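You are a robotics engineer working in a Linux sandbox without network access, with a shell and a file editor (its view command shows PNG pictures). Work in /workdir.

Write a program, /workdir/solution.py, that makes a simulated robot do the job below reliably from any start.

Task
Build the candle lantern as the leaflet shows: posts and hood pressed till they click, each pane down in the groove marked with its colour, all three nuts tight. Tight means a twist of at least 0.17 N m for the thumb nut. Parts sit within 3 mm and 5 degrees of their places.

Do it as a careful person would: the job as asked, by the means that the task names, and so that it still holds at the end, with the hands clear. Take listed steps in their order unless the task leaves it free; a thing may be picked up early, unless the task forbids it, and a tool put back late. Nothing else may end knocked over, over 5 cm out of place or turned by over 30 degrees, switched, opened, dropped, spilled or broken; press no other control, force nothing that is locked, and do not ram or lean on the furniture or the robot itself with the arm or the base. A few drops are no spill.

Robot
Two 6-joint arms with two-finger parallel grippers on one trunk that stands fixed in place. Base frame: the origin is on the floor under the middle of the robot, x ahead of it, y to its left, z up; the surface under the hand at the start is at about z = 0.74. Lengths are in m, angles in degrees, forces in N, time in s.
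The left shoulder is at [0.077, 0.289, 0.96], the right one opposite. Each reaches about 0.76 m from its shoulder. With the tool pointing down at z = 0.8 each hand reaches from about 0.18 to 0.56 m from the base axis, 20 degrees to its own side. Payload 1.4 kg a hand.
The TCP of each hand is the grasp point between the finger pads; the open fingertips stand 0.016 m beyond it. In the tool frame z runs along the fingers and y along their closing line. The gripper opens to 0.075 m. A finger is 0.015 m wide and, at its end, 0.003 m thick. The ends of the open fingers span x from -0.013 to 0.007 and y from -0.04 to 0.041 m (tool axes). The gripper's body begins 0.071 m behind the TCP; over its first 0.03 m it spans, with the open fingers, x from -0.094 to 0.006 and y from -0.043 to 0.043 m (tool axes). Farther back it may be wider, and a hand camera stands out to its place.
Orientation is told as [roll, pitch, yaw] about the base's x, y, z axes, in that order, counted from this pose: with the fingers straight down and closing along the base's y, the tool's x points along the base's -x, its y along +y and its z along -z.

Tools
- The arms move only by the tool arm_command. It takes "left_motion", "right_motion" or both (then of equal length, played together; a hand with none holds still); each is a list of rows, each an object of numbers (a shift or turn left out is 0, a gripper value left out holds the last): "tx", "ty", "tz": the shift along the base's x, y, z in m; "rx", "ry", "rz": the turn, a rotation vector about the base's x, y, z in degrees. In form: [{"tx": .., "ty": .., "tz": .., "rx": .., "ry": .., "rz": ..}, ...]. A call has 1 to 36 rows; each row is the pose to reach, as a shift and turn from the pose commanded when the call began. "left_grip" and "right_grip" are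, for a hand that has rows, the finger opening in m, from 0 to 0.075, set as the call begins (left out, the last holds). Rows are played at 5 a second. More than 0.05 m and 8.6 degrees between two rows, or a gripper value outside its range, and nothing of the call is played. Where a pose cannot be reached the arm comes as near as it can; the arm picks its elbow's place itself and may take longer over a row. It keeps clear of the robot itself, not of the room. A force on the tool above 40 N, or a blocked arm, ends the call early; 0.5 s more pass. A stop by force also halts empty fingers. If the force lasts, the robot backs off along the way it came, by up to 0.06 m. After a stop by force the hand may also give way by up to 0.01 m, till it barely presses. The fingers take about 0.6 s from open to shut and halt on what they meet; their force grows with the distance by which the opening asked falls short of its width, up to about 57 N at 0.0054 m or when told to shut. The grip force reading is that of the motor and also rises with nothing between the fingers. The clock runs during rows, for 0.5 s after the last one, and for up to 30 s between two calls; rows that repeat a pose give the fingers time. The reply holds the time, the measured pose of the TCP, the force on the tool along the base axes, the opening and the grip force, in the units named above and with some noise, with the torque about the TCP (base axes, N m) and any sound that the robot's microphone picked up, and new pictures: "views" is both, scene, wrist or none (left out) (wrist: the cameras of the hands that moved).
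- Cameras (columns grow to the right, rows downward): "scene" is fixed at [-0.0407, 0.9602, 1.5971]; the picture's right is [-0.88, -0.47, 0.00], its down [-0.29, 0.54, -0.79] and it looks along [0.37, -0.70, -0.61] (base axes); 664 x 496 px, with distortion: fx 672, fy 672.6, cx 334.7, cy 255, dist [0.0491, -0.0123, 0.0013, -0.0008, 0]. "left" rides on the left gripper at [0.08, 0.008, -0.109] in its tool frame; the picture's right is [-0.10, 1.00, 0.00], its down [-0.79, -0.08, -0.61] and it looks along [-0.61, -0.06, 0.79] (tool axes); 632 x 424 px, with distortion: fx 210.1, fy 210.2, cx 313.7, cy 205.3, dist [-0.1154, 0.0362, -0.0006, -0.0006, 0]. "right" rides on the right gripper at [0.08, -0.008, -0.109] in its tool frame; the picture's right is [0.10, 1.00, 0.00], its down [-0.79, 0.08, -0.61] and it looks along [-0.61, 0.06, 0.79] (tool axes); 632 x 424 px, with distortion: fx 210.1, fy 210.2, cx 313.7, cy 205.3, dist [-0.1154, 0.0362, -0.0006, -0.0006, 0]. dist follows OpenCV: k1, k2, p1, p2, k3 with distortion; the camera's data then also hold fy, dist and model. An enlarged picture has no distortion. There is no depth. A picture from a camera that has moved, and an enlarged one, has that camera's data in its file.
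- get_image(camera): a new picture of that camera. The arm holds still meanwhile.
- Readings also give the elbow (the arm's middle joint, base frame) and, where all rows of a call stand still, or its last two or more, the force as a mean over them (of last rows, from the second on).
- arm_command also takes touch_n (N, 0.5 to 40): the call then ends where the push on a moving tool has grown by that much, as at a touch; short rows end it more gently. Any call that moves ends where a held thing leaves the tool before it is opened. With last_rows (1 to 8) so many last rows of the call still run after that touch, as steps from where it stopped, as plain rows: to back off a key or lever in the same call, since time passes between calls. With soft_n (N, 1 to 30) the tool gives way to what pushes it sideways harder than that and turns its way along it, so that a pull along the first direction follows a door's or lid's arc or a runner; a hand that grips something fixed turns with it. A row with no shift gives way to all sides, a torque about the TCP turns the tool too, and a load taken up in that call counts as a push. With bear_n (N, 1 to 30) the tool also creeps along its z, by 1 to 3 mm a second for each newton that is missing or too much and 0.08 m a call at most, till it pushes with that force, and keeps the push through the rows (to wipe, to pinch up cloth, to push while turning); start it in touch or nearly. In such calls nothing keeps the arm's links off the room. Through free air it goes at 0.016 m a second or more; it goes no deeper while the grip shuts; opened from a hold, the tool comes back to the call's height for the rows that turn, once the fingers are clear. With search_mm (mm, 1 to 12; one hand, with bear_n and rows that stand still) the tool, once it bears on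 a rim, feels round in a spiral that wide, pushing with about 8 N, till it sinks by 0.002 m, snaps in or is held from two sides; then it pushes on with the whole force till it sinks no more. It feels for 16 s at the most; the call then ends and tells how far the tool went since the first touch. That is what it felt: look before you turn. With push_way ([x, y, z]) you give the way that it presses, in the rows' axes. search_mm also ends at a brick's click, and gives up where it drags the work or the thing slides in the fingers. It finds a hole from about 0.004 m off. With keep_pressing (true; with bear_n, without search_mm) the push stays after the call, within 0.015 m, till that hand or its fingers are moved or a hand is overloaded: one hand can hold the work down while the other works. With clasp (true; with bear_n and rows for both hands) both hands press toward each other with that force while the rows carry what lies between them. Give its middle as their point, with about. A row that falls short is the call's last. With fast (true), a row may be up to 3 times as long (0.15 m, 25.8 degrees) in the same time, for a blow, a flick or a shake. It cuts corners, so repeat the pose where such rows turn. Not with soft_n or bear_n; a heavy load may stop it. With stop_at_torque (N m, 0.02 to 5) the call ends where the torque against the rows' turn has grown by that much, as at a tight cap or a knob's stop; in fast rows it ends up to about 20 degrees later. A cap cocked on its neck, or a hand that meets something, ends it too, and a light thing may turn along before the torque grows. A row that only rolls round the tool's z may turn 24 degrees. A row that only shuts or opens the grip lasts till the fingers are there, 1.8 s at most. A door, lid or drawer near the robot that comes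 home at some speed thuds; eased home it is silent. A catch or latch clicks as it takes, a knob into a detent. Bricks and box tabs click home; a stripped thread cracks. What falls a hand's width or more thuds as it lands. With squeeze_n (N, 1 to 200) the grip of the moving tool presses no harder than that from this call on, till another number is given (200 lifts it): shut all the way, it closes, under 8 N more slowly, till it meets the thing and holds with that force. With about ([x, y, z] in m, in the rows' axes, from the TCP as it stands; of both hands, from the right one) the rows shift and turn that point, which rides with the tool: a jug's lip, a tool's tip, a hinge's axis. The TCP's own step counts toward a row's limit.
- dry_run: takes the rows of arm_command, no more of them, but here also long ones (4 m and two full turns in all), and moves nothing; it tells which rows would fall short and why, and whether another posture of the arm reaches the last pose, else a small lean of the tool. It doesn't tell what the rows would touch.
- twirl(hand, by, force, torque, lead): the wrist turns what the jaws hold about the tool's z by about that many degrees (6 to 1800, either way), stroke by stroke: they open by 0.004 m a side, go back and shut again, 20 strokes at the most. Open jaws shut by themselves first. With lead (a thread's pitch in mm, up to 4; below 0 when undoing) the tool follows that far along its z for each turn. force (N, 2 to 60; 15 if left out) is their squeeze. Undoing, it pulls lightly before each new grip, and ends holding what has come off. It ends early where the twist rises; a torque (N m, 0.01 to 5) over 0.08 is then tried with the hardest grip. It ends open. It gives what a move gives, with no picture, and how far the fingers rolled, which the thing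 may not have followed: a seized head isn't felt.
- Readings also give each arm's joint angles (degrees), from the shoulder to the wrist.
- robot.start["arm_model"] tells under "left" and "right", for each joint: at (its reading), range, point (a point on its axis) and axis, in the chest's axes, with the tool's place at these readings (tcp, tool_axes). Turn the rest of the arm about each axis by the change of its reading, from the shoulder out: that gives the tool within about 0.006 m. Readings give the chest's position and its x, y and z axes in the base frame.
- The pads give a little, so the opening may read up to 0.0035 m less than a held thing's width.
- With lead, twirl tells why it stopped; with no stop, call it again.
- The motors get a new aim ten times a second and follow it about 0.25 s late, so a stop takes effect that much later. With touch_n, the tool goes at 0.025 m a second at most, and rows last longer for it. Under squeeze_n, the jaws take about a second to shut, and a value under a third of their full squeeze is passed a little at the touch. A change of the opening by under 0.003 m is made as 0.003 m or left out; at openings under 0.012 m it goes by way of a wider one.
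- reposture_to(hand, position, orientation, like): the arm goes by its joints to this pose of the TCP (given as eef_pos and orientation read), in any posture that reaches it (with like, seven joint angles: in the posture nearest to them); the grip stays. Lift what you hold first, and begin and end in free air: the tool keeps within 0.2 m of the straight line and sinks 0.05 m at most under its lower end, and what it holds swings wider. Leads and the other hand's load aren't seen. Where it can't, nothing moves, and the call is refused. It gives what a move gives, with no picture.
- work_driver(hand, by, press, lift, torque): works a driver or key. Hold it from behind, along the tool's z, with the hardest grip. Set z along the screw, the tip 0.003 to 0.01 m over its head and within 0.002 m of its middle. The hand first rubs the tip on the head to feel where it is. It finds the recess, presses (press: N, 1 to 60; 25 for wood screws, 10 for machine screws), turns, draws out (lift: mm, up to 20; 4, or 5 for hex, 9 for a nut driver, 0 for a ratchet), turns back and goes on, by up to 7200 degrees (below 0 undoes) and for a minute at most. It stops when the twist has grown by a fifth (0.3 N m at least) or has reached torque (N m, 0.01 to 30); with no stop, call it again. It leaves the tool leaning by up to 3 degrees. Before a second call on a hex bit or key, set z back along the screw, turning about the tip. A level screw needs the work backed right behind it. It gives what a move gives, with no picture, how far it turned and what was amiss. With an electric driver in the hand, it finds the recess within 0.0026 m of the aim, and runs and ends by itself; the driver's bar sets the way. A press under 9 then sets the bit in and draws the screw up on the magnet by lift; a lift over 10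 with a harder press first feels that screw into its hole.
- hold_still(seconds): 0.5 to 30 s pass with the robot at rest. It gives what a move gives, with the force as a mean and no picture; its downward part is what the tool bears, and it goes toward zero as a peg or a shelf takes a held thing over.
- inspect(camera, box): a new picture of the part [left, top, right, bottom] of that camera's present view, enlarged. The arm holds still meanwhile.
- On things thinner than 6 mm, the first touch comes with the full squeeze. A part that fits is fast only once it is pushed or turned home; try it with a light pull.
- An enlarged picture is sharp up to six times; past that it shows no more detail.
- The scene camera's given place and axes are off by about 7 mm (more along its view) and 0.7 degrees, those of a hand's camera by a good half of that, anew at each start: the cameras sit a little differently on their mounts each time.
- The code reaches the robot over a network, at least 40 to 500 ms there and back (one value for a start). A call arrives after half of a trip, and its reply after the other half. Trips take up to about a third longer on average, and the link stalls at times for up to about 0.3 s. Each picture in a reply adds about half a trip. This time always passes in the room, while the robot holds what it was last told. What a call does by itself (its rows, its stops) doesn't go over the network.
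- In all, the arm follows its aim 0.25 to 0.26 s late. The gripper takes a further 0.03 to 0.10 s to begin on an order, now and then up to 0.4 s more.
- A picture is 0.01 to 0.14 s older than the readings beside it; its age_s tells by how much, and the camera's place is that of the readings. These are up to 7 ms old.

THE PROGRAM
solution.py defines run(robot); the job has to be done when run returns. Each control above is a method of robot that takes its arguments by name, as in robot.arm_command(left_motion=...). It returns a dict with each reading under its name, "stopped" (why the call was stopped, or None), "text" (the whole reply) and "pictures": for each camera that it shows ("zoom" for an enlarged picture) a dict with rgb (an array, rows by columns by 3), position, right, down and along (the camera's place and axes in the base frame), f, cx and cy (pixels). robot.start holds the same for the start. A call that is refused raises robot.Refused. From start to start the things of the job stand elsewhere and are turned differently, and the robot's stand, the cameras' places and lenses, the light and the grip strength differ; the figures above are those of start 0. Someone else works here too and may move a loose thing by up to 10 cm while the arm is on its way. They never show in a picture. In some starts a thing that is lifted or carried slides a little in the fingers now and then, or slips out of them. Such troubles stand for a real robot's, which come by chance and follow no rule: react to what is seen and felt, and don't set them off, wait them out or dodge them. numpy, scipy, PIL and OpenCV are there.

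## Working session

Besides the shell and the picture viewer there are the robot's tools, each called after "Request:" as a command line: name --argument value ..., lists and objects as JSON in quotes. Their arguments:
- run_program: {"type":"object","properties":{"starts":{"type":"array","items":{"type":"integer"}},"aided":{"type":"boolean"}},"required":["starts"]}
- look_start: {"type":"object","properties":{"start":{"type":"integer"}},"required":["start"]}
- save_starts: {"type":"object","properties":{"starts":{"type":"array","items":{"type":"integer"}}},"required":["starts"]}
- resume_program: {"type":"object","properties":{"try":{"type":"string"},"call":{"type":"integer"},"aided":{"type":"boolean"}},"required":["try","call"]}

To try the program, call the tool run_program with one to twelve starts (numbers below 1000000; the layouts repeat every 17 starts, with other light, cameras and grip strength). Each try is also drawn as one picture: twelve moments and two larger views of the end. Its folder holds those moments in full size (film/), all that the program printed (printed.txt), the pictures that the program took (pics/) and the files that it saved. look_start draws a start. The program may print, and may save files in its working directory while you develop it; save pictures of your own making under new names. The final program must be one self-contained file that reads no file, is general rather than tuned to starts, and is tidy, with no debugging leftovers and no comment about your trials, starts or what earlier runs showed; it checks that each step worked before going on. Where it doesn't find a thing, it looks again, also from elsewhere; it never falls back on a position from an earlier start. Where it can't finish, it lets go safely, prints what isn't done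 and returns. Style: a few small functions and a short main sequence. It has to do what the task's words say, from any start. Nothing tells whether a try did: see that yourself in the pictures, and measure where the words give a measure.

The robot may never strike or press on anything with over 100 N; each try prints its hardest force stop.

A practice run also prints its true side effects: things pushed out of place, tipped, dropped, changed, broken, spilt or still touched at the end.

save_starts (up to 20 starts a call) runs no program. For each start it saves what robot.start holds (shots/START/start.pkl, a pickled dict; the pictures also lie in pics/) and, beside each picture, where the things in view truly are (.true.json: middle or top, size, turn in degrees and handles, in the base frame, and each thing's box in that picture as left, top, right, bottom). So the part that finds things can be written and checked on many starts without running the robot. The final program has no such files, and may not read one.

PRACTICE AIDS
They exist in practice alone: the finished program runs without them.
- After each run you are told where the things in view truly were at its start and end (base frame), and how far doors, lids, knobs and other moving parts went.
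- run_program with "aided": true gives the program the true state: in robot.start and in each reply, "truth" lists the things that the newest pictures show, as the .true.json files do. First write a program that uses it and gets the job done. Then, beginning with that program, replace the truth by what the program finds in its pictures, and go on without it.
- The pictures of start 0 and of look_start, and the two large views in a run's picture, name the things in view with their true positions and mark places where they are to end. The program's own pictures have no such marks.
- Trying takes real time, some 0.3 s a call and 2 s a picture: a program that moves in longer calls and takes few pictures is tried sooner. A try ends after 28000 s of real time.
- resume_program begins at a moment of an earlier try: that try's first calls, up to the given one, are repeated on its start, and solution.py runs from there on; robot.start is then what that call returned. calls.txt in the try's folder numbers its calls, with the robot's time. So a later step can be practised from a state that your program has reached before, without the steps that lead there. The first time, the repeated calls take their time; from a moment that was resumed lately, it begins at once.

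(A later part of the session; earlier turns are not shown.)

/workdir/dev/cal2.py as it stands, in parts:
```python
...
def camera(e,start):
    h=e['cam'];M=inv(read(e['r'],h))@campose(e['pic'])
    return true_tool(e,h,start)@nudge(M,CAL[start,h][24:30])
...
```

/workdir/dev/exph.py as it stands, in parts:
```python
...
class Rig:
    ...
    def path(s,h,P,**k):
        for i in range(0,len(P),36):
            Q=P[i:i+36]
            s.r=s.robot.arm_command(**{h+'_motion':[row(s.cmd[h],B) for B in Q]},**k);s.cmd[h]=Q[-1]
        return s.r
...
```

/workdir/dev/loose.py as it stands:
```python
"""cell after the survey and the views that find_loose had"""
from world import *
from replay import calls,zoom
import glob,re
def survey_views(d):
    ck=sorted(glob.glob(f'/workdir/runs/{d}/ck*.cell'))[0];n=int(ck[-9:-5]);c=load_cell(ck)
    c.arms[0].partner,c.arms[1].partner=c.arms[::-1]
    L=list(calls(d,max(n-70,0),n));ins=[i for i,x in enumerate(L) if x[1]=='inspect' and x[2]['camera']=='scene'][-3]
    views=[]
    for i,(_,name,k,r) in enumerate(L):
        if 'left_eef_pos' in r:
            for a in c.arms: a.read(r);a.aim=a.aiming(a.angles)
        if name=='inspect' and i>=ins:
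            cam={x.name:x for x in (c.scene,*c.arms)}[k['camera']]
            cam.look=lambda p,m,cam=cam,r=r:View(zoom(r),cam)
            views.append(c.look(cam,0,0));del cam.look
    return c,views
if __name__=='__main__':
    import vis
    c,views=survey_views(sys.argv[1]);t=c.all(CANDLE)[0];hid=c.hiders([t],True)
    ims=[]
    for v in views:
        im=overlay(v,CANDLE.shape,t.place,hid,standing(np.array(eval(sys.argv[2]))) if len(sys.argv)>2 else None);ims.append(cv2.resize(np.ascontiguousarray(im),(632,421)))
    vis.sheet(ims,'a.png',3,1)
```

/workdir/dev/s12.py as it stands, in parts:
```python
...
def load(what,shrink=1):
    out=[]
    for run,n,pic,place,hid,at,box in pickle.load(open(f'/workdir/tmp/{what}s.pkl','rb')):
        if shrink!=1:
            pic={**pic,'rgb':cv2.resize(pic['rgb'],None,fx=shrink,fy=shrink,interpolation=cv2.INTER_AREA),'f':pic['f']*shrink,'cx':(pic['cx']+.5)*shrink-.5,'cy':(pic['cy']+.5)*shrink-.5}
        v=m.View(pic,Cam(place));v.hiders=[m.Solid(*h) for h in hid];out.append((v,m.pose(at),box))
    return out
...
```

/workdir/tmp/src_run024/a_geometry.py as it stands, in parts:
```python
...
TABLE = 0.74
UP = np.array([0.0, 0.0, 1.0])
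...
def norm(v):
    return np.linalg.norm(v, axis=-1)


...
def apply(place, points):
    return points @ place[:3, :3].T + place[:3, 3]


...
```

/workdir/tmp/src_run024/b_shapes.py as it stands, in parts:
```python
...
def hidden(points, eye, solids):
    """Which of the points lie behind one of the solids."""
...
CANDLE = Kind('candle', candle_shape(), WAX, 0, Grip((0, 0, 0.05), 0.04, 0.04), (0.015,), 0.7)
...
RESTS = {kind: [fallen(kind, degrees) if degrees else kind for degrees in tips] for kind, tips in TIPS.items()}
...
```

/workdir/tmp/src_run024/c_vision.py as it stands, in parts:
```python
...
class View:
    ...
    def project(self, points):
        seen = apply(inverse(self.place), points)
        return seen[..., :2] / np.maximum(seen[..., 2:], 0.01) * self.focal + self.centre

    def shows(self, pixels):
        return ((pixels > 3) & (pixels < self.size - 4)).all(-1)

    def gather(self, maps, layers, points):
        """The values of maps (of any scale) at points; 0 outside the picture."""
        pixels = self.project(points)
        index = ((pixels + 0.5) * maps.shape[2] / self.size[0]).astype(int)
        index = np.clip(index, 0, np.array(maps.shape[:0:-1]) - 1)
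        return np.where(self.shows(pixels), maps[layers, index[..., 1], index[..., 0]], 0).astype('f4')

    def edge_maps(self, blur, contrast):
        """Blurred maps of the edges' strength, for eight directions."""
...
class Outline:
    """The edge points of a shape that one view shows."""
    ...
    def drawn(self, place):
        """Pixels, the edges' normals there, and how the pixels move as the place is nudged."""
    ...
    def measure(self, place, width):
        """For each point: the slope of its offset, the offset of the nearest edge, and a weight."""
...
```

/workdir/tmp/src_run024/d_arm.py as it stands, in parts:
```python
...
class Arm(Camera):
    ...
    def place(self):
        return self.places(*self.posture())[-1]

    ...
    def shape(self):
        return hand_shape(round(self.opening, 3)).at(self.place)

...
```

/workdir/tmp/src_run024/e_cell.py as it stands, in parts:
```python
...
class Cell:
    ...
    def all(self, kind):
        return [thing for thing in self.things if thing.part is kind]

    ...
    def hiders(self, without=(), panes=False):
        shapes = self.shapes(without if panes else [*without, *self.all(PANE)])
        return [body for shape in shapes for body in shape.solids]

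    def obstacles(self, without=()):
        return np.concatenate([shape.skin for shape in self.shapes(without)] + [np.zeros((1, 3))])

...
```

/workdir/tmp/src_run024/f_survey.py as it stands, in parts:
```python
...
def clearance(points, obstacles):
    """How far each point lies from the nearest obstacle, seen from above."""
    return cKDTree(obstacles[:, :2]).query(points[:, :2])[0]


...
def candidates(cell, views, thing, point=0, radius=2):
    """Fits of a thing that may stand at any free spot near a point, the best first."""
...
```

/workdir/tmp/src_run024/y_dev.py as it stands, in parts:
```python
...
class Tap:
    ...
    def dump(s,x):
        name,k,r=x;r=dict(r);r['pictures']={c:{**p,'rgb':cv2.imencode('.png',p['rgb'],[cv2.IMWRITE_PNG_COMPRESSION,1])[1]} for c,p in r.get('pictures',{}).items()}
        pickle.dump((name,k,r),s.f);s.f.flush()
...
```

View /workdir/tmp/a.png

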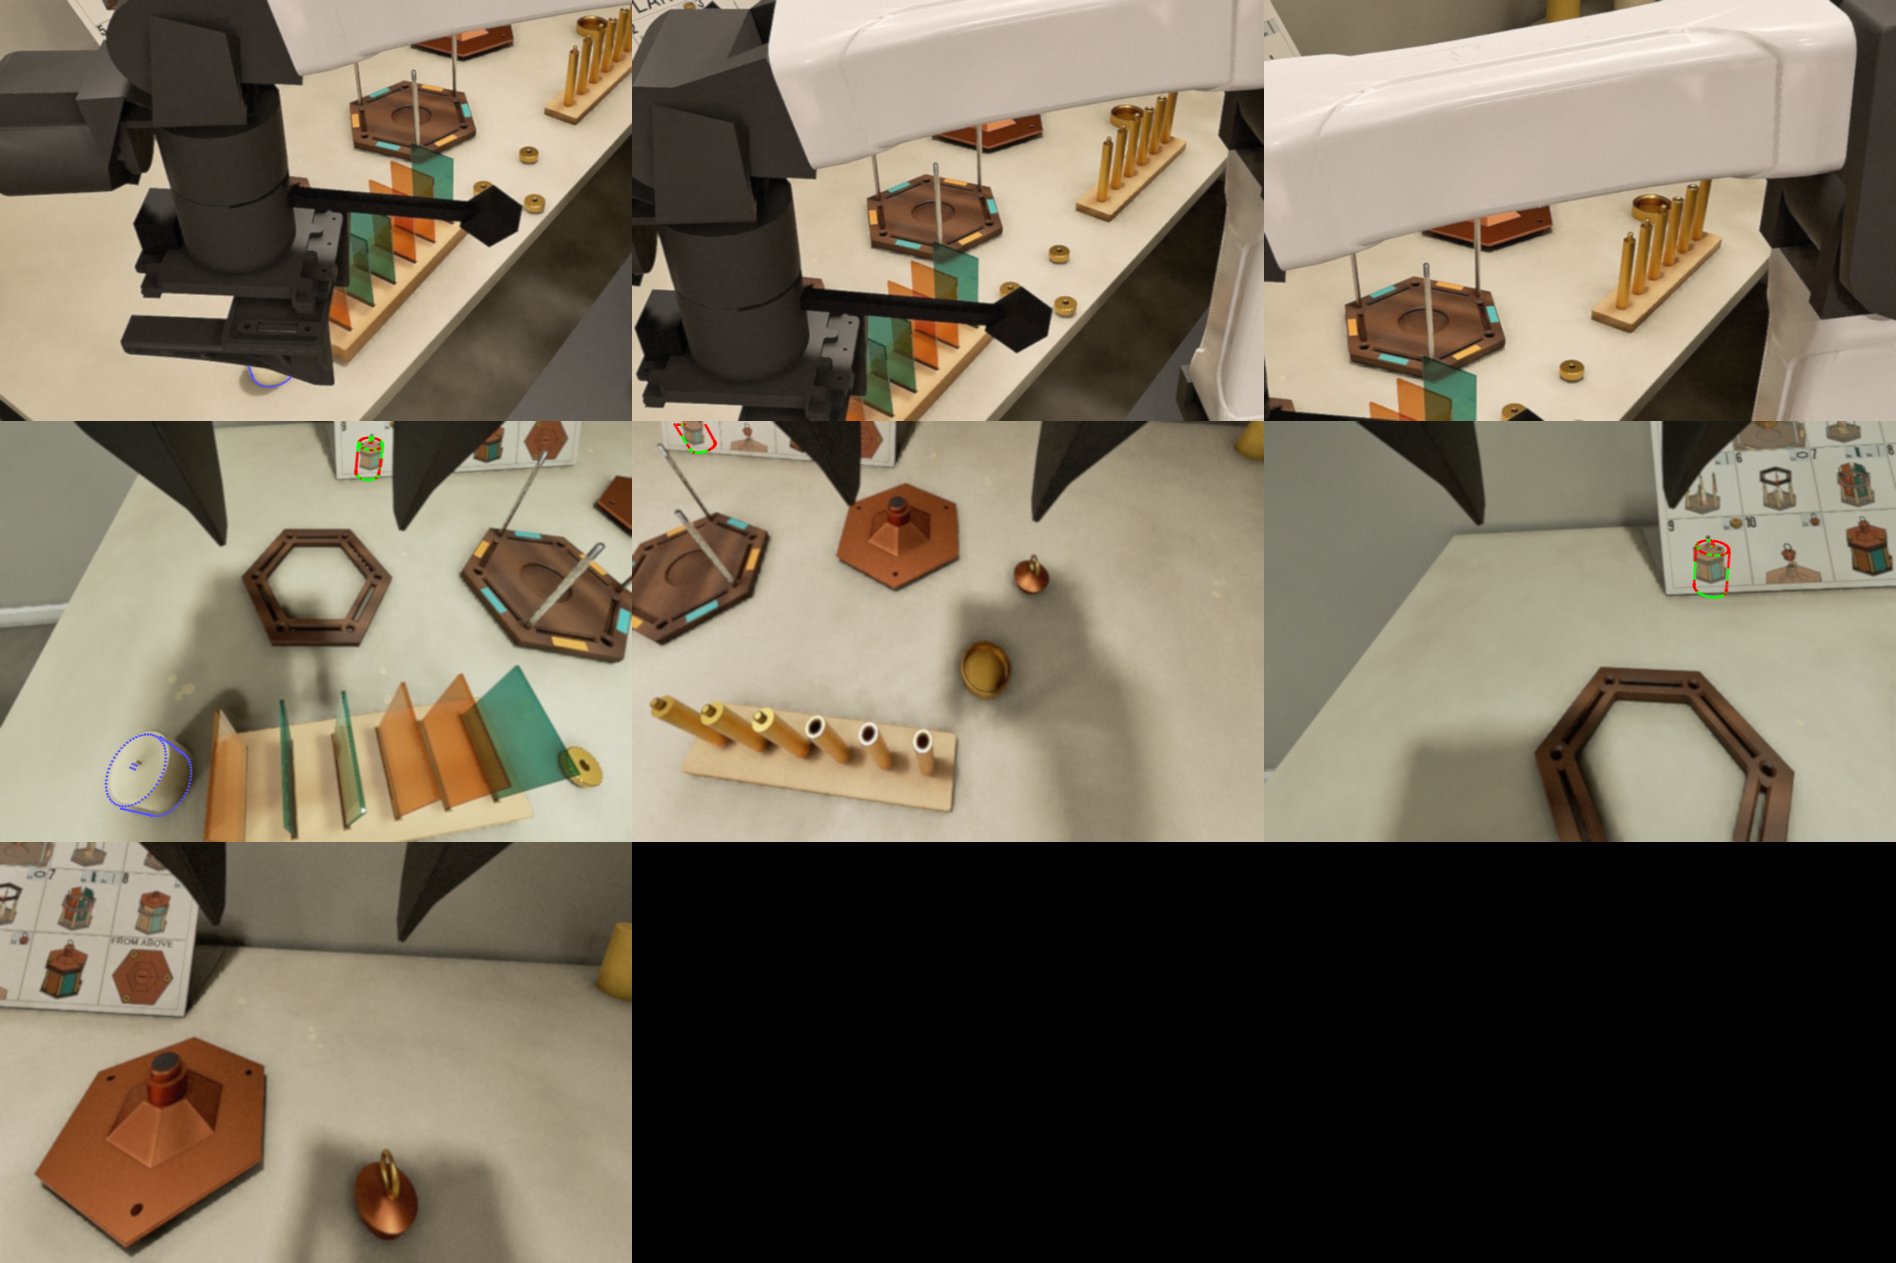

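```bash
cd /workdir/dev && cat > c1.py <<'E'
from loose import *
lib.fit=lib._fit;lib.say=lambda *a:None
def busy(v,shape,place,hid,contrast):
    sk=shape.skin;mid=(sk.min(0)+sk.max(0))/2
    pts=apply(place,mid+(sk-mid)*.6)[::3]
    pts=pts[v.shows(v.project(pts))&~hidden(pts,v.place[:3,3],hid+v.hiders)]
    if len(pts)<10: return np.nan
    m=v.edge_maps(1.5,contrast).max(0)[None]
    return v.gather(m,0,pts).mean()
for d in sys.argv[1:]:
    d=os.path.basename(d)
    try: c,views=survey_views(d)
    except Exception as e: print(d,'skip',repr(e)[:50]);continue
    t=c.all(CANDLE)[0];true=np.array([.396,.428]) if d=='024_start340' else t.place[:2,3].copy();hid=c.hiders([t],True)
    for k,kind in enumerate(RESTS[CANDLE]):
        t.kind=kind
        fs=candidates(c,views,t)
        if k==0 and all(norm(f.place[:2,3]-true)>.015 for f in fs): print(d,'MISSED');fs+=candidates(c,views,t,np.r_[true,TABLE],.02)
        for f in fs:
            ok=norm(f.place[:2,3]-true)<(.015,.05)[k]
            if f.quality>.3 or ok and not k:
                b=np.array([[busy(v,kind.shape,f.place,hid,ct) for v in views] for ct in (.08,.15)])
                print(d,k,'TRUE' if ok else 'false','%.2f'%f.quality,f.count,f.place[:2,3].round(2),np.nanmean(b,1).round(3),np.nanmin(b,1).round(3),flush=True)
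E
(timeout 500 python3 c1.py ../runs/024_start* > ../tmp/a.txt 2>&1 & timeout 500 python3 c1.py ../runs/023_start* > ../tmp/b.txt 2>&1; wait; cat ../tmp/a.txt ../tmp/b.txt | grep -v " 1 TRUE" | sort -k3,3 -k2,2 -k4,4r | cut -c1-110 | head -90)
```

```text
024_start340 MISSED
023_start204 0 TRUE 0.72 154 [0.39 0.43] [0.189 0.112] [0.189 0.112]
024_start340 0 TRUE 0.66 165 [0.4  0.43] [0.173 0.101] [0.173 0.101]
024_start340 0 TRUE 0.65 165 [0.4  0.43] [0.175 0.103] [0.175 0.103]
024_start340 0 TRUE 0.65 166 [0.4  0.43] [0.173 0.101] [0.173 0.101]
023_start206 0 TRUE 0.64 320 [0.41 0.28] [0.088 0.052] [0.026 0.015]
023_start211 0 TRUE 0.63 335 [0.51 0.46] [0.171 0.096] [0.109 0.054]
023_start208 0 TRUE 0.61 365 [0.78 0.4 ] [0.112 0.058] [0.081 0.029]
023_start209 0 TRUE 0.61 353 [0.7  0.42] [0.091 0.035] [0.054 0.018]
024_start347 0 TRUE 0.61 224 [0.5  0.46] [0.368 0.264] [0.237 0.125]
023_start216 0 TRUE 0.57 491 [0.58 0.46] [0.099 0.042] [0.042 0.014]
024_start344 0 TRUE 0.57 372 [0.78 0.4 ] [0.136 0.08 ] [0.069 0.024]
024_start354 0 TRUE 0.57 331 [0.73 0.49] [0.178 0.119] [0.068 0.024]
024_start343 0 TRUE 0.56 412 [0.64 0.51] [0.079 0.033] [0.066 0.026]
023_start213 0 TRUE 0.55 427 [0.63 0.44] [0.069 0.031] [0.029 0.009]
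023_start220 0 TRUE 0.55 286 [0.69 0.45] [0.154 0.101] [0.069 0.024]
024_start345 0 TRUE 0.54 305 [0.69 0.43] [0.069 0.027] [0.066 0.026]
023_start217 0 TRUE 0.53 411 [0.63 0.52] [0.1   0.043] [0.068 0.026]
024_start353 0 TRUE 0.53 411 [0.63 0.52] [0.1   0.044] [0.074 0.031]
023_start215 0 TRUE 0.52 252 [0.63 0.45] [0.074 0.031] [0.061 0.023]
024_start348 0 TRUE 0.49 458 [0.67 0.54] [0.106 0.038] [0.07  0.025]
024_start352 0 TRUE 0.49 457 [0.58 0.46] [0.119 0.054] [0.09  0.038]
024_start349 0 TRUE 0.47 404 [0.63 0.44] [0.091 0.035] [0.08 0.03]
023_start210 0 TRUE 0.46 360 [0.52 0.48] [0.088 0.036] [0.082 0.033]
023_start205 0 TRUE 0.43 433 [0.55 0.52] [0.089 0.038] [0.057 0.023]
024_start350 0 TRUE 0.42 410 [0.56 0.51] [0.063 0.025] [0.052 0.02 ]
024_start355 0 TRUE 0.41 411 [0.65 0.51] [0.079 0.033] [0.069 0.027]
023_start208 0 false 0.47 764 [0.81 0.18] [0.461 0.325] [0.421 0.302]
024_start340 0 false 0.46 356 [0.78 0.18] [0.43  0.291] [0.405 0.279]
023_start216 0 false 0.45 112 [0.42 0.26] [0.063 0.025] [0.063 0.025]
023_start208 0 false 0.43 749 [0.82 0.22] [0.119 0.065] [0.084 0.035]
023_start208 0 false 0.42 748 [0.82 0.22] [0.118 0.065] [0.08  0.033]
023_start215 0 false 0.42 394 [0.77 0.16] [0.45  0.309] [0.424 0.29 ]
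023_start209 0 false 0.41 216 [0.54 0.27] [0.317 0.241] [0.214 0.167]
023_start210 0 false 0.41 170 [0.48 0.22] [0.01  0.003] [0.01  0.003]
023_start220 0 false 0.41 174 [ 0.34 -0.02] [0.303 0.228] [0.29  0.226]
023_start204 0 false 0.40 622 [0.79 0.19] [0.309 0.209] [0.263 0.192]
023_start215 0 false 0.40 124 [0.31 0.14] [0.084 0.064] [0.077 0.058]
023_start204 0 false 0.39 148 [0.41 0.27] [0.156 0.086] [0.156 0.086]
024_start350 0 false 0.39 460 [0.74 0.05] [0.264 0.209] [0.077 0.06 ]
024_start353 0 false 0.37 588 [0.8  0.19] [0.161 0.108] [0.103 0.055]
024_start340 0 false 0.35 336 [0.78 0.22] [0.132 0.078] [0.076 0.036]
023_start211 0 false 0.34 531 [0.82 0.15] [0.123 0.069] [0.088 0.042]
024_start340 0 false 0.34 108 [0.43 0.31] [0.199 0.091] [0.199 0.091]
024_start348 0 false 0.34 395 [0.74 0.06] [0.38  0.263] [0.339 0.207]
024_start343 0 false 0.33 426 [0.8  0.35] [0.098 0.047] [0.086 0.037]
024_start343 0 false 0.33 426 [0.8  0.35] [0.101 0.049] [0.079 0.035]
023_start205 0 false 0.32 838 [0.77 0.2 ] [0.138 0.086] [0.079 0.031]
023_start209 0 false 0.32 254 [0.54 0.31] [0.181 0.136] [0.03  0.019]
024_start345 0 false 0.32 353 [ 0.51 -0.15] [0.137 0.079] [0.086 0.057]
024_start348 0 false 0.32 584 [0.79 0.18] [0.206 0.125] [0.148 0.084]
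023_start204 0 false 0.31 616 [0.78 0.23] [0.133 0.078] [0.069 0.033]
023_start215 0 false 0.31 385 [0.79 0.19] [0.169 0.105] [0.086 0.045]
023_start216 0 false 0.31 410 [0.77 0.16] [0.147 0.087] [0.11 0.06]
023_start216 0 false 0.31 411 [0.77 0.16] [0.135 0.074] [0.116 0.06 ]
023_start217 0 false 0.31 568 [0.8  0.19] [0.145 0.085] [0.099 0.053]
024_start343 0 false 0.31 424 [0.79 0.35] [0.108 0.051] [0.1  0.04]
024_start344 0 false 0.31 611 [0.82 0.22] [0.137 0.081] [0.077 0.039]
024_start348 0 false 0.31 449 [0.74 0.1 ] [0.272 0.18 ] [0.07  0.044]
024_start350 0 false 0.31 452 [0.82 0.31] [0.175 0.12 ] [0.052 0.02 ]
024_start352 0 false 0.30 621 [0.79 0.15] [0.152 0.095] [0.096 0.054]
023_start217 1 false 0.56 292 [0.37 0.32] [0.199 0.139] [0.127 0.083]
023_start215 1 false 0.54 280 [0.31 0.09] [0.263 0.195] [0.259 0.19 ]
023_start217 1 false 0.54 320 [0.37 0.29] [0.191 0.137] [0.118 0.081]
023_start217 1 false 0.53 300 [0.37 0.32] [0.207 0.145] [0.135 0.089]
023_start204 1 false 0.52 300 [0.32 0.21] [0.034 0.015] [0.034 0.015]
023_start215 1 false 0.52 260 [0.31 0.1 ] [0.281 0.209] [0.277 0.205]
023_start204 1 false 0.51 299 [0.32 0.2 ] [0.032 0.014] [0.031 0.013]
023_start204 1 false 0.51 312 [0.32 0.21] [0.022 0.009] [0.02  0.008]
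023_start217 1 false 0.51 331 [0.37 0.27] [0.204 0.151] [0.146 0.104]
024_start354 1 false 0.51 125 [ 0.38 -0.25] [0.003 0.001] [0.003 0.001]
024_start354 1 false 0.51 126 [ 0.38 -0.24] [0.004 0.001] [0.004 0.001]
023_start206 1 false 0.50 394 [ 0.39 -0.03] [0.162 0.113] [0.129 0.084]
023_start216 1 false 0.50 365 [0.77 0.15] [0.257 0.167] [0.226 0.141]
023_start216 1 false 0.50 376 [0.77 0.15] [0.287 0.192] [0.226 0.147]
023_start216 1 false 0.50 377 [0.76 0.15] [0.267 0.177] [0.235 0.15 ]
024_start353 1 false 0.50 656 [0.8  0.18] [0.307 0.209] [0.251 0.163]
023_start208 1 false 0.49 759 [0.81 0.21] [0.234 0.15 ] [0.192 0.117]
023_start208 1 false 0.49 771 [0.81 0.21] [0.257 0.172] [0.208 0.136]
023_start216 1 false 0.49 373 [0.77 0.14] [0.273 0.181] [0.222 0.142]
023_start217 1 false 0.49 331 [0.37 0.29] [0.216 0.158] [0.146 0.102]
023_start215 1 false 0.48 383 [0.77 0.19] [0.26  0.171] [0.224 0.146]
023_start211 1 false 0.47 542 [0.82 0.14] [0.232 0.152] [0.185 0.126]
023_start215 1 false 0.47 372 [0.77 0.19] [0.242 0.156] [0.215 0.14 ]
023_start206 1 false 0.46 483 [ 0.59 -0.02] [0.212 0.159] [0.097 0.068]
023_start217 1 false 0.46 342 [0.37 0.28] [0.186 0.134] [0.125 0.085]
023_start217 1 false 0.46 364 [0.37 0.2 ] [0.035 0.019] [0.016 0.007]
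023_start217 1 false 0.45 338 [0.37 0.22] [0.074 0.048] [0.036 0.021]
024_start348 1 false 0.45 567 [0.79 0.25] [0.28  0.187] [0.241 0.156]
024_start353 1 false 0.45 626 [0.8  0.18] [0.277 0.182] [0.246 0.157]
```

```bash
cd /workdir && grep -h "reach_for candle" runs/02[034]_*/log.txt | sed -E 's/.*q=([0-9.]+).*/\1/' | sort | tr '\n' ' '; echo; grep -H "CONFIRM" runs/02[0134]_*/log.txt | sed -E 's/runs\///; s/\/log.txt:/ /; s/ cpu[0-9]+//' | cut -c1-170 | head -50; grep -H "candidates candle" runs/024_start3{50,55}/log.txt | cut -c6-170 | head -24
```

```text
0.02 0.05 0.09 0.27 0.28 0.29 0.30 0.32 0.32 0.34 0.35 0.36 0.37 0.40 0.51 0.53 0.54 0.54 0.56 0.56 0.57 0.58 0.58 0.59 0.59 0.60 0.61 0.61 0.61 0.62 0.63 0.63 0.63 0.64 0.64 0.64 0.65 0.65 0.65 0.66 0.66 0.66 0.66 0.66 0.67 0.67 0.67 0.67 0.67 0.67 0.67 0.67 0.68 0.68 0.69 0.69 0.70 0.70 0.71 0.72 0.72 0.74 0.76 
021_start12 [c117 266s] CONFIRM nut []
021_start12 [c125 290s] CONFIRM nut [(1, 0.51, 95), (1, 0.38, 67), (2, 0.3, 98), (2, 0.24, 99), (0, 0.27, 79), (0, 0.22, 77)]
021_start12 [c147 339s] CONFIRM nut [(2, 0.39, 98), (2, 0.38, 99), (0, 0.42, 78), (0, 0.35, 78), (1, 0.4, 79), (1, 0.15, 85)]
021_start12 [c164 377s] CONFIRM nut [(2, 0.42, 98), (2, 0.39, 99), (0, 0.38, 78), (0, 0.38, 79), (1, 0.29, 79), (1, 0.18, 96)]
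021_start12 [c180 415s] CONFIRM nut [(2, 0.42, 99), (2, 0.4, 100), (0, 0.41, 79), (0, 0.38, 78), (1, 0.35, 79), (1, 0.15, 95)]
021_start12 [c197 454s] CONFIRM nut [(2, 0.43, 99), (2, 0.42, 97), (0, 0.47, 78), (0, 0.43, 79), (1, 0.28, 68), (1, 0.25, 102)]
021_start12 [c218 511s] CONFIRM nut [(1, 0.44, 94), (1, 0.35, 93), (2, 0.28, 99), (2, 0.27, 100), (0, 0.26, 78), (0, 0.25, 78)]
021_start12 [c240 569s] CONFIRM nut [(0, 0.63, 79), (0, 0.51, 79), (2, 0.37, 97), (2, 0.25, 102), (1, 0.33, 79), (1, 0.19, 94)]
021_start12 [c261 617s] CONFIRM cup [(1, 0.57, 147), (1, 0.42, 169), (2, 0.28, 159), (2, 0.11, 128), (0, 0.23, 262), (0, 0.07, 266)]
021_start12 [c280 658s] CONFIRM cup [(0, 0.71, 265), (0, 0.62, 270), (2, 0.56, 154), (2, 0.35, 127), (1, 0.21, 269), (1, 0.15, 208)]
021_start12 [c300 699s] CONFIRM cup [(1, 0.6, 147), (1, 0.35, 169), (2, 0.28, 158), (2, 0.06, 127), (0, 0.18, 262), (0, 0.08, 265)]
021_start12 [c320 741s] CONFIRM cup [(0, 0.71, 265), (0, 0.61, 270), (2, 0.56, 154), (2, 0.36, 125), (1, 0.22, 269), (1, 0.18, 179)]
021_start12 [c342 784s] CONFIRM cup [(1, 0.57, 270), (1, 0.36, 169), (2, 0.27, 158), (2, 0.06, 127), (0, 0.2, 262), (0, 0.08, 266)]
021_start12 [c361 825s] CONFIRM cup [(0, 0.71, 265), (0, 0.61, 271), (2, 0.57, 152), (2, 0.35, 127), (1, 0.23, 270), (1, 0.16, 166)]
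021_start12 [c384 883s] CONFIRM candle [(1, 0.83, 135), (1, 0.64, 134), (0, 0.27, 135), (0, 0.24, 134)]
021_start12 [c407 948s] CONFIRM candle [(0, 0.64, 135), (0, 0.58, 132), (1, 0.35, 128), (1, 0.27, 130)]
021_start12 [c428 1000s] CONFIRM hood [(1, 0.61, 90), (1, 0.41, 97), (2, 0.31, 113), (2, 0.17, 113), (0, 0.28, 108), (0, 0.13, 70)]
021_start12 [c450 1057s] CONFIRM hood [(0, 0.76, 71), (0, 0.75, 110), (2, 0.25, 113), (2, 0.22, 113), (1, 0.27, 80), (1, 0.17, 111)]
023_start208 [c955 2096s] CONFIRM nut [(0, 0.73, 79), (0, 0.71, 79), (2, 0.43, 96), (2, 0.4, 95), (1, 0.34, 79), (1, 0.33, 79)]
023_start209 [c126 312s] CONFIRM nut [(0, 0.71, 78), (0, 0.57, 77), (2, 0.35, 100), (2, 0.35, 99), (1, 0.31, 95), (1, 0.19, 84)]
023_start209 [c171 429s] CONFIRM cup [(0, 0.75, 252), (0, 0.59, 271), (2, 0.67, 163), (2, 0.57, 155), (1, 0.29, 271), (1, 0.18, 269)]
023_start210 [c186 449s] CONFIRM candle [(0, 0.6, 135), (0, 0.5, 135), (1, 0.37, 125), (1, 0.34, 126)]
023_start213 [c1198 2593s] CONFIRM nut []
023_start213 [c1206 2618s] CONFIRM nut []
023_start213 [c1219 2660s] CONFIRM nut []
023_start216 [c110 291s] CONFIRM nut [(0, 0.69, 78), (0, 0.57, 78), (2, 0.33, 101), (2, 0.3, 100), (1, 0.28, 91), (1, 0.24, 88)]
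023_start216 [c139 383s] CONFIRM nut [(0, 0.64, 78), (0, 0.64, 78), (2, 0.39, 100), (2, 0.37, 99), (1, 0.34, 102), (1, 0.18, 84)]
023_start217 [c160 387s] CONFIRM cup [(0, 0.54, 268), (0, 0.53, 271), (2, 0.49, 156), (2, 0.46, 153), (1, 0.21, 271), (1, 0.17, 270)]
023_start217 [c769 1512s] CONFIRM nut [(0, 0.55, 78), (0, 0.54, 79), (2, 0.28, 101), (2, 0.28, 101), (1, 0.23, 94), (1, 0.22, 94)]
023_start217 [c794 1573s] CONFIRM nut [(0, 0.59, 78), (0, 0.52, 79), (2, 0.28, 100), (2, 0.24, 101), (1, 0.22, 94), (1, 0.2, 96)]
023_start217 [c1270 2716s] CONFIRM hood [(1, 0.54, 40), (1, 0.27, 55), (2, 0.27, 108), (2, 0.15, 102), (0, 0.16, 42)]
023_start217 [c1281 2776s] CONFIRM hood []
023_start217 [c1289 2801s] CONFIRM hood [(2, 0.24, 81), (2, 0.51, 20), (1, 0.48, 20)]
024_start340 [c212 484s] CONFIRM candle [(1, 0.65, 126), (1, 0.4, 136), (0, 0.3, 136), (0, 0.29, 135)]
024_start340 [c224 518s] CONFIRM candle [(1, 0.65, 130), (1, 0.4, 127), (0, 0.29, 136), (0, 0.23, 135)]
024_start340 [c238 556s] CONFIRM candle [(1, 0.64, 130), (1, 0.45, 135), (0, 0.29, 135), (0, 0.29, 135)]
024_start340 [c252 595s] CONFIRM candle [(1, 0.66, 129), (1, 0.41, 127), (0, 0.29, 136), (0, 0.25, 135)]
024_start340 [c266 633s] CONFIRM candle [(1, 0.6, 129), (1, 0.39, 136), (0, 0.3, 136), (0, 0.25, 135)]
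024_start340 [c278 663s] CONFIRM candle [(1, 0.65, 130), (1, 0.39, 136), (0, 0.29, 135), (0, 0.27, 135)]
024_start340 [c292 700s] CONFIRM candle [(1, 0.61, 130), (1, 0.39, 136), (0, 0.27, 135), (0, 0.25, 136)]
024_start340 [c306 735s] CONFIRM candle [(1, 0.64, 130), (1, 0.39, 136), (0, 0.3, 135), (0, 0.28, 135)]
024_start340 [c320 771s] CONFIRM candle [(1, 0.65, 130), (1, 0.38, 136), (0, 0.29, 136), (0, 0.24, 135)]
024_start340 [c332 804s] CONFIRM candle [(1, 0.6, 130), (0, 0.26, 135)]
024_start340 [c344 837s] CONFIRM candle [(1, 0.59, 128), (0, 0.29, 136)]
024_start340 [c352 856s] CONFIRM candle [(1, 0.59, 128), (0, 0.32, 135)]
024_start340 [c360 876s] CONFIRM candle [(1, 0.59, 128), (0, 0.33, 136)]
024_start340 [c1172 2406s] CONFIRM nut [(0, 0.75, 78), (0, 0.67, 79), (2, 0.45, 100), (2, 0.38, 99), (1, 0.33, 102), (1, 0.16, 75)]
024_start344 [c1000 2004s] CONFIRM nut [(0, 0.64, 79), (0, 0.63, 79), (2, 0.38, 95), (2, 0.37, 96), (1, 0.32, 79), (1, 0.28, 100)]
024_start345 [c119 291s] CONFIRM nut [(0, 0.76, 78), (0, 0.59, 78), (2, 0.37, 101), (2, 0.35, 99), (1, 0.27, 102), (1, 0.28, 68)]
024_start345 [c177 437s] CONFIRM cup [(0, 0.61, 252), (0, 0.49, 267), (2, 0.58, 164), (2, 0.49, 155), (1, 0.23, 271), (1, 0.14, 129)]
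024_start350/log.txt:[c98 206s cpu43]   fit#101 candidates candle scene+scene+scene+left+right+left+right q=0.56 at [0.5626 0.5126 0.7399] d [-1.4  0.6 -0.1] [-0.1  
024_start350/log.txt:[c98 206s cpu43]   fit#102 candidates candle scene+scene+scene+left+right+left+right q=0.42 at [0.7436 0.0539 0.7399] d [-8.4  5.9 -0.1] [-0.  -
024_start350/log.txt:[c98 206s cpu44]   fit#103 candidates candle scene+scene+scene+left+right+left+right q=0.36 at [0.8165 0.3119 0.7383] d [ 0.5 -0.1 -1.7] [-0.2  
024_start350/log.txt:[c98 206s cpu44]   fit#104 candidates candle scene+scene+scene+left+right+left+right q=0.25 at [0.7593 0.0375 0.7408] d [-0.7 13.5  0.8] [ 0.1 -
024_start350/log.txt:[c98 206s cpu44]   fit#105 candidates candle scene+scene+scene+left+right+left+right q=0.25 at [0.775  0.0783 0.74  ] d [-1.   2.3  0. ] [-0.  -
024_start355/log.txt:[c96 206s cpu45]   fit#93 candidates candle scene+scene+scene+left+right+left+right q=0.64 at [0.6471 0.5059 0.7401] d [-0.9  1.9  0.1] [-0.  -0
024_start355/log.txt:[c96 206s cpu46]   fit#94 candidates candle scene+scene+scene+left+right+left+right q=0.24 at [ 0.5373 -0.0278  0.7421] d [-2.7 12.2  2.1] [ 0.1
024_start355/log.txt:[c96 206s cpu46]   fit#95 candidates candle scene+scene+scene+left+right+left+right q=0.23 at [ 0.6101 -0.0147  0.7396] d [-13.9 -14.7  -0.4] [ 
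024_start355/log.txt:[c96 206s cpu46]   fit#96 candidates candle scene+scene+scene+left+right+left+right q=0.12 at [0.6418 0.0201 0.7419] d [-18.2   0.1   1.9] [-0. 
024_start355/log.txt:[c96 206s cpu46]   fit#97 candidates candle scene+scene+scene+left+right+left+right q=0.33 at [0.5024 0.3387 0.7382] d [-21.6   6.7  -1.8] [-0. 
024_start355/log.txt:[c175 374s cpu62]   fit#125 candidates candle left q=0.71 at [0.6088 0.4426 0.7402] d [ 0.8 -1.4  0.2] [ 0.1  0.1 -0.1]
024_start355/log.txt:[c175 374s cpu62]   fit#126 candidates candle left q=0.13 at [0.635  0.3682 0.7384] d [-9.   8.2 -1.6] [-0.  -0.   0.3]
024_start355/log.txt:[c175 374s cpu62]   fit#127 candidates candle left q=0.18 at [0.5769 0.4467 0.7411] d [0.9 2.7 1.1] [-0.  0.  0.]
024_start355/log.txt:[c175 374s cpu62]   fit#128 candidates candle left q=0.12 at [0.646  0.4416 0.7398] d [-2.  -2.4 -0.2] [0.1 0.  0. ]
024_start355/log.txt:[c175 374s cpu62]   fit#129 candidates candle left q=0.71 at [0.6093 0.4426 0.7395] d [-18.7  -1.4  -0.5] [ 0.1  0.1 -0.3]
024_start355/log.txt:[c175 374s cpu64]   fit#130 candidates candle left q=0.34 at [0.6172 0.4435 0.7378] d [ 1.2 -0.5 -2.2] [-0.   0.  -0.5]
024_start355/log.txt:[c175 374s cpu64]   fit#131 candidates candle left q=0.34 at [0.6164 0.4433 0.7386] d [ 0.4 -0.7 -1.4] [-0.   0.1  0.9]
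024_start355/log.txt:[c175 374s cpu64]   fit#132 candidates candle left q=0.30 at [0.6113 0.4921 0.7398] d [-0.7  0.1 -0.2] [ 0.2  0.  -1.3]
024_start355/log.txt:[c175 374s cpu64]   fit#133 candidates candle left q=0.28 at [0.6111 0.4931 0.7399] d [-0.9  1.1 -0.1] [ 0.2  0.  -1.4]
024_start355/log.txt:[c175 374s cpu64]   fit#134 candidates candle left q=0.33 at [0.615  0.4331 0.7407] d [15.   1.1  0.7] [ 0.1  0.  -0.4]
024_start355/log.txt:[c175 374s cpu64]   fit#135 candidates candle left q=0.26 at [0.6128 0.4334 0.7408] d [12.8  1.4  0.8] [-0.   0.  -1.2]
024_start355/log.txt:[c175 374s cpu64]   fit#136 candidates candle left q=0.34 at [0.6651 0.3722 0.741 ] d [5.1 4.2 1. ] [-0.1 -0.1 -9.4]
024_start355/log.txt:[c175 374s cpu64]   fit#137 candidates candle left q=0.35 at [0.6663 0.3714 0.7406] d [6.3 3.4 0.6] [ 0.   0.  -9.9]
024_start355/log.txt:[c175 374s cpu64]   fit#138 candidates candle left q=0.11 at [0.5549 0.3867 0.7395] d [-5.1  2.7 -0.5] [-0.  -0.   1.5]
```

```bash
cd /workdir/dev && cat > c2.py <<'E'
from loose import *
lib.fit=lib._fit;lib.say=lambda *a:None
def feats(v,shape,place,hid):
    o=Outline(v,shape,place,hid)
    if len(o.points)<46: return None
    w=o.measure(place,1)[2];n=o.drawn(place)[1];ang=np.arctan2(n[:,1],n[:,0])
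    sector=np.exp(6*np.cos(2*ang[:,None]-np.arange(8)*np.pi/4)-6);qs=w@sector/(sector.sum(0)+1e-9)
    sk=shape.skin;mid=(sk.min(0)+sk.max(0))/2
    pts=apply(place,mid+(sk-mid)*.6)[::3]
    pts=pts[v.shows(v.project(pts))&~hidden(pts,v.place[:3,3],hid+v.hiders)]
    b=v.gather(v.edge_maps(1.5,.15).max(0)[None],0,pts).mean() if len(pts)>9 else np.nan
    col=np.array([v.gather(np.sqrt(v.light).transpose(2,0,1),k,pts) for k in range(3)]).T if len(pts)>9 else np.zeros((1,3))
    med=np.median(np.sqrt(v.light)[::4,::4],(0,1))
    wick=apply(place,np.outer((.062,.065,.068),UP));wick=wick[v.shows(v.project(wick))&~hidden(wick,v.place[:3,3],hid+v.hiders)]
    g=np.sqrt(v.light[...,1]);dark=cv2.erode(g,np.ones((5,5)))/cv2.medianBlur((g*255).astype('u1'),15)*255
    d=v.gather(dark[None],0,wick).min() if len(wick) else np.nan
    return w.mean(),qs.min(),qs.mean(),b,d,*(np.median(col,0)/med)
out=[]
for d in sys.argv[2:]:
    d=os.path.basename(d)
    c,views=survey_views(d)
    t=c.all(CANDLE)[0];true=np.array([.396,.428]) if d=='024_start340' else t.place[:2,3].copy();hid=c.hiders([t],True)
    for v in views[:1]+views[3:]:
      for k,kind in enumerate(RESTS[CANDLE]):
        t.kind=kind
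        fs=candidates(c,[v],t)
        if k==0: fs=[f for f in fs if norm(f.place[:2,3]-true)>.015]+candidates(c,[v],t,np.r_[true,TABLE],.012)[:1]
        for f in fs:
            ok=norm(f.place[:2,3]-true)<(.015,.05)[k];x=feats(v,kind.shape,f.place,hid)
            free=clearance(apply(f.place,kind.shape.skin),c.obstacles([t])).min()>.001
            if x and (f.quality>.3 or ok and not k): out.append((d,v.camera.name,k,ok,free,f.count,f.place[:2,3],x))
pickle.dump(out,open(sys.argv[1],'wb'))
E
(timeout 500 python3 c2.py ../tmp/c2a.pkl ../runs/024_start* & timeout 500 python3 c2.py ../tmp/c2b.pkl ../runs/023_start* ; wait); cat > c3.py <<'E'
import pickle,numpy as np
np.set_printoptions(precision=2,suppress=True,linewidth=200)
o=sum((pickle.load(open(f'../tmp/c2{x}.pkl','rb')) for x in 'ab'),[])
names='q qmin qmean busy wick r g b'.split()
for lab,sel in (('true hand',lambda r:r[3] and not r[2] and r[1]!='scene'),('true scene',lambda r:r[3] and not r[2] and r[1]=='scene'),('false up >.38',lambda r:not r[3] and not r[2] and r[4] and r[7][0]>.38),('false lying >.42',lambda r:not r[3] and r[2] and r[4] and r[7][0]>.42)):
    X=np.array([r[7] for r in o if sel(r)]);print(lab,len(X))
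    for n,x in zip(names,X.T): print('   ',n,np.nanpercentile(x,(0,5,25,50,75,95,100)))
E
python3 c3.py
```

```text
true hand 40
    q [0.57 0.57 0.63 0.67 0.7  0.74 0.78]
    qmin [0.22 0.31 0.42 0.49 0.54 0.62 0.65]
    qmean [0.49 0.57 0.64 0.67 0.7  0.74 0.79]
    busy [0.02 0.02 0.03 0.03 0.07 0.14 0.3 ]
    wick [0.43 0.49 0.65 0.74 0.77 0.82 0.89]
    r [1.01 1.02 1.12 1.17 1.22 1.4  1.47]
    g [0.98 1.06 1.14 1.19 1.25 1.41 1.52]
    b [0.9  1.01 1.12 1.18 1.26 1.46 1.51]
true scene 21
    q [0.64 0.66 0.7  0.73 0.75 0.79 0.79]
    qmin [0.44 0.46 0.49 0.55 0.6  0.67 0.68]
    qmean [0.66 0.68 0.71 0.72 0.78 0.8  0.81]
    busy [0.02 0.02 0.04 0.04 0.05 0.13 0.32]
    wick [0.65 0.66 0.71 0.73 0.76 0.78 0.8 ]
    r [1.11 1.12 1.18 1.26 1.47 1.51 2.08]
    g [1.12 1.13 1.21 1.3  1.5  1.58 2.15]
    b [1.06 1.08 1.26 1.39 1.47 1.56 1.98]
false up >.38 127
    q [0.38 0.38 0.41 0.45 0.48 0.57 0.63]
    qmin [0.01 0.08 0.19 0.24 0.32 0.45 0.51]
    qmean [0.3  0.34 0.38 0.42 0.47 0.58 0.65]
    busy [0.   0.02 0.04 0.11 0.28 0.34 0.41]
    wick [0.22 0.33 0.63 0.78 0.99 1.   1.  ]
    r [0.28 0.55 0.98 1.08 1.17 1.36 2.16]
    g [0.33 0.52 0.94 1.12 1.22 1.44 2.3 ]
    b [0.24 0.54 0.91 1.21 1.34 1.61 2.36]
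false lying >.42 418
    q [0.42 0.43 0.46 0.52 0.59 0.7  0.93]
    qmin [0.   0.02 0.16 0.32 0.41 0.53 0.74]
    qmean [0.25 0.32 0.42 0.48 0.55 0.64 0.88]
    busy [0.   0.   0.05 0.14 0.18 0.26 0.43]
    wick [0.19 0.35 0.8  0.98 0.99 1.   1.02]
    r [0.6  0.9  1.06 1.13 1.17 1.52 1.68]
    g [0.47 0.9  1.11 1.18 1.24 1.61 1.84]
    b [0.47 0.94 1.19 1.28 1.38 1.71 2.11]
/workdir/dev/c2.py:15: RuntimeWarning: divide by zero encountered in divide
  g=np.sqrt(v.light[...,1]);dark=cv2.erode(g,np.ones((5,5)))/cv2.medianBlur((g*255).astype('u1'),15)*255
```

```bash
cd /workdir/dev && cat >> c3.py <<'E'
print()
T=[r for r in o if r[3] and not r[2]];F=[r for r in o if not r[3] and not r[2] and r[4]];L=[r for r in o if not r[3] and r[2] and r[4]]
for name,f in (('q',lambda x:x[0]),('q-busy',lambda x:x[0]-x[3]),('q-.6busy',lambda x:x[0]-.6*x[3]),('qmin',lambda x:x[1]),('qmin-busy',lambda x:x[1]-x[3]),('avg-busy',lambda x:(x[0]+x[1])/2-.7*x[3]),('qmean-busy',lambda x:x[2]-x[3])):
    s=lambda R:np.sort(np.nan_to_num([f(r[7]) for r in R]))
    print(name,'true',s(T)[:6],'false',s(F)[::-1][:8],'lying',s(L)[::-1][[0,1,2,4,8,16,32]])
f=lambda x:x[0]-np.nan_to_num(x[3])
for R in (F,L):
  for r in sorted(R,key=lambda r:-f(r[7]))[:12]: print(r[0],r[1],r[2],r[5],r[6],np.array(r[7]))
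for r in sorted(T,key=lambda r:f(r[7]))[:6]: print('T',r[0],r[1],r[2],r[5],r[6],np.array(r[7]))
E
python3 c3.py | tail -38
```

```text
q true [0.57 0.57 0.57 0.58 0.59 0.6 ] false [0.63 0.6  0.6  0.59 0.57 0.57 0.57 0.56] lying [0.93 0.91 0.75 0.72 0.71 0.71 0.68]
q-busy true [0.26 0.31 0.32 0.5  0.55 0.55] false [0.53 0.5  0.46 0.46 0.45 0.44 0.44 0.44] lying [0.92 0.9  0.7  0.68 0.64 0.59 0.57]
q-.6busy true [0.39 0.41 0.45 0.55 0.56 0.56] false [0.54 0.51 0.5  0.47 0.47 0.47 0.46 0.46] lying [0.92 0.9  0.71 0.69 0.66 0.63 0.61]
qmin true [0.22 0.22 0.31 0.32 0.35 0.36] false [0.51 0.5  0.5  0.5  0.48 0.48 0.45 0.44] lying [0.74 0.69 0.57 0.56 0.55 0.53 0.52]
qmin-busy true [-0.09 -0.04  0.12  0.22  0.27  0.3 ] false [0.31 0.3  0.28 0.25 0.24 0.24 0.24 0.24] lying [0.73 0.68 0.42 0.41 0.4  0.38 0.36]
avg-busy true [0.18 0.21 0.32 0.42 0.44 0.45] false [0.43 0.39 0.38 0.37 0.35 0.34 0.34 0.34] lying [0.83 0.79 0.55 0.54 0.52 0.51 0.48]
qmean-busy true [0.22 0.23 0.39 0.54 0.55 0.56] false [0.47 0.44 0.43 0.42 0.42 0.41 0.4  0.4 ] lying [0.87 0.85 0.62 0.59 0.57 0.54 0.51]
024_start345 left 0 122 [0.84 0.29] [0.57 0.34 0.52 0.04 1.   1.24 1.3  1.47]
024_start354 left 0 95 [0.82 0.31] [0.53 0.25 0.46 0.03  nan 1.07 1.1  1.19]
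023_start211 left 0 78 [0.52 0.25] [0.47 0.05 0.38 0.01 0.97 1.2  1.27 1.36]
024_start350 scene 0 130 [0.76 0.03] [0.49 0.15 0.43 0.04 0.71 1.1  1.16 1.22]
024_start350 left 0 137 [0.81 0.31] [0.48 0.19 0.43 0.03 0.99 1.06 1.1  1.19]
024_start347 left 0 79 [0.52 0.25] [0.45 0.07 0.37 0.01 0.96 1.12 1.17 1.22]
024_start353 right 0 94 [0.79 0.18] [0.52 0.24 0.45 0.08 0.92 1.12 1.17 1.29]
024_start355 left 0 135 [0.82 0.32] [0.48 0.26 0.45 0.04 0.98 1.15 1.21 1.35]
024_start349 left 0 137 [0.78 0.38] [0.46 0.23 0.41 0.02 1.   1.09 1.13 1.24]
024_start354 left 0 135 [0.83 0.32] [0.46 0.23 0.42 0.02 1.   1.18 1.25 1.38]
023_start206 left 0 135 [0.84 0.34] [0.46 0.2  0.43 0.03 1.   1.14 1.29 1.45]
024_start350 left 0 135 [0.81 0.31] [0.46 0.24 0.42 0.02 0.99 1.17 1.2  1.31]
023_start220 right 1 73 [0.61 0.16] [0.93 0.74 0.88 0.01  nan 1.21 1.26 1.35]
023_start220 right 1 71 [0.61 0.16] [0.91 0.69 0.86 0.01  nan 1.21 1.26 1.35]
023_start213 scene 1 58 [ 0.56 -0.05] [0.7  0.21 0.62 0.   0.95 1.28 1.45 1.65]
024_start347 left 1 89 [0.54 0.28] [0.71 0.18 0.59 0.02 0.7  1.15 1.17 1.2 ]
023_start213 scene 1 82 [ 0.56 -0.05] [0.69 0.21 0.62 0.01 0.95 1.28 1.45 1.65]
023_start211 left 1 84 [0.54 0.34] [0.75 0.27 0.66 0.07 0.93 0.85 0.86 0.86]
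023_start211 left 1 85 [0.55 0.34] [0.71 0.22 0.62 0.03 0.96 0.93 0.97 0.97]
023_start220 left 1 87 [0.67 0.09] [0.71 0.2  0.65 0.06 0.58 1.09 1.14 1.19]
023_start211 left 1 85 [0.54 0.34] [0.69 0.24 0.64 0.06 0.91 0.88 0.88 0.88]
024_start352 right 1 86 [0.64 0.15] [0.63 0.02 0.51 0.    nan 1.17 1.22 1.3 ]
023_start211 left 1 87 [0.55 0.34] [0.65 0.17 0.59 0.03 0.96 0.98 1.04 1.04]
024_start350 left 1 119 [ 0.75 -0.01] [0.66 0.15 0.59 0.05 1.02 1.   1.01 1.02]
T 024_start354 left 0 57 [0.72 0.48] [0.57 0.22 0.53 0.3   nan 1.11 1.13 1.1 ]
T 023_start220 left 0 54 [0.69 0.44] [0.57 0.22 0.49 0.26  nan 1.2  1.25 1.25]
T 024_start340 scene 0 46 [0.4  0.44] [0.64 0.44 0.71 0.32  nan 2.08 2.15 1.98]
T 024_start344 left 0 67 [0.78 0.4 ] [0.63 0.43 0.69 0.13  nan 1.17 1.24 1.26]
T 024_start350 left 0 136 [0.56 0.51] [0.57 0.36 0.58 0.02 0.81 1.08 1.1  1.09]
T 023_start208 left 0 80 [0.78 0.39] [0.67 0.54 0.73 0.12 0.89 1.2  1.27 1.26]
```

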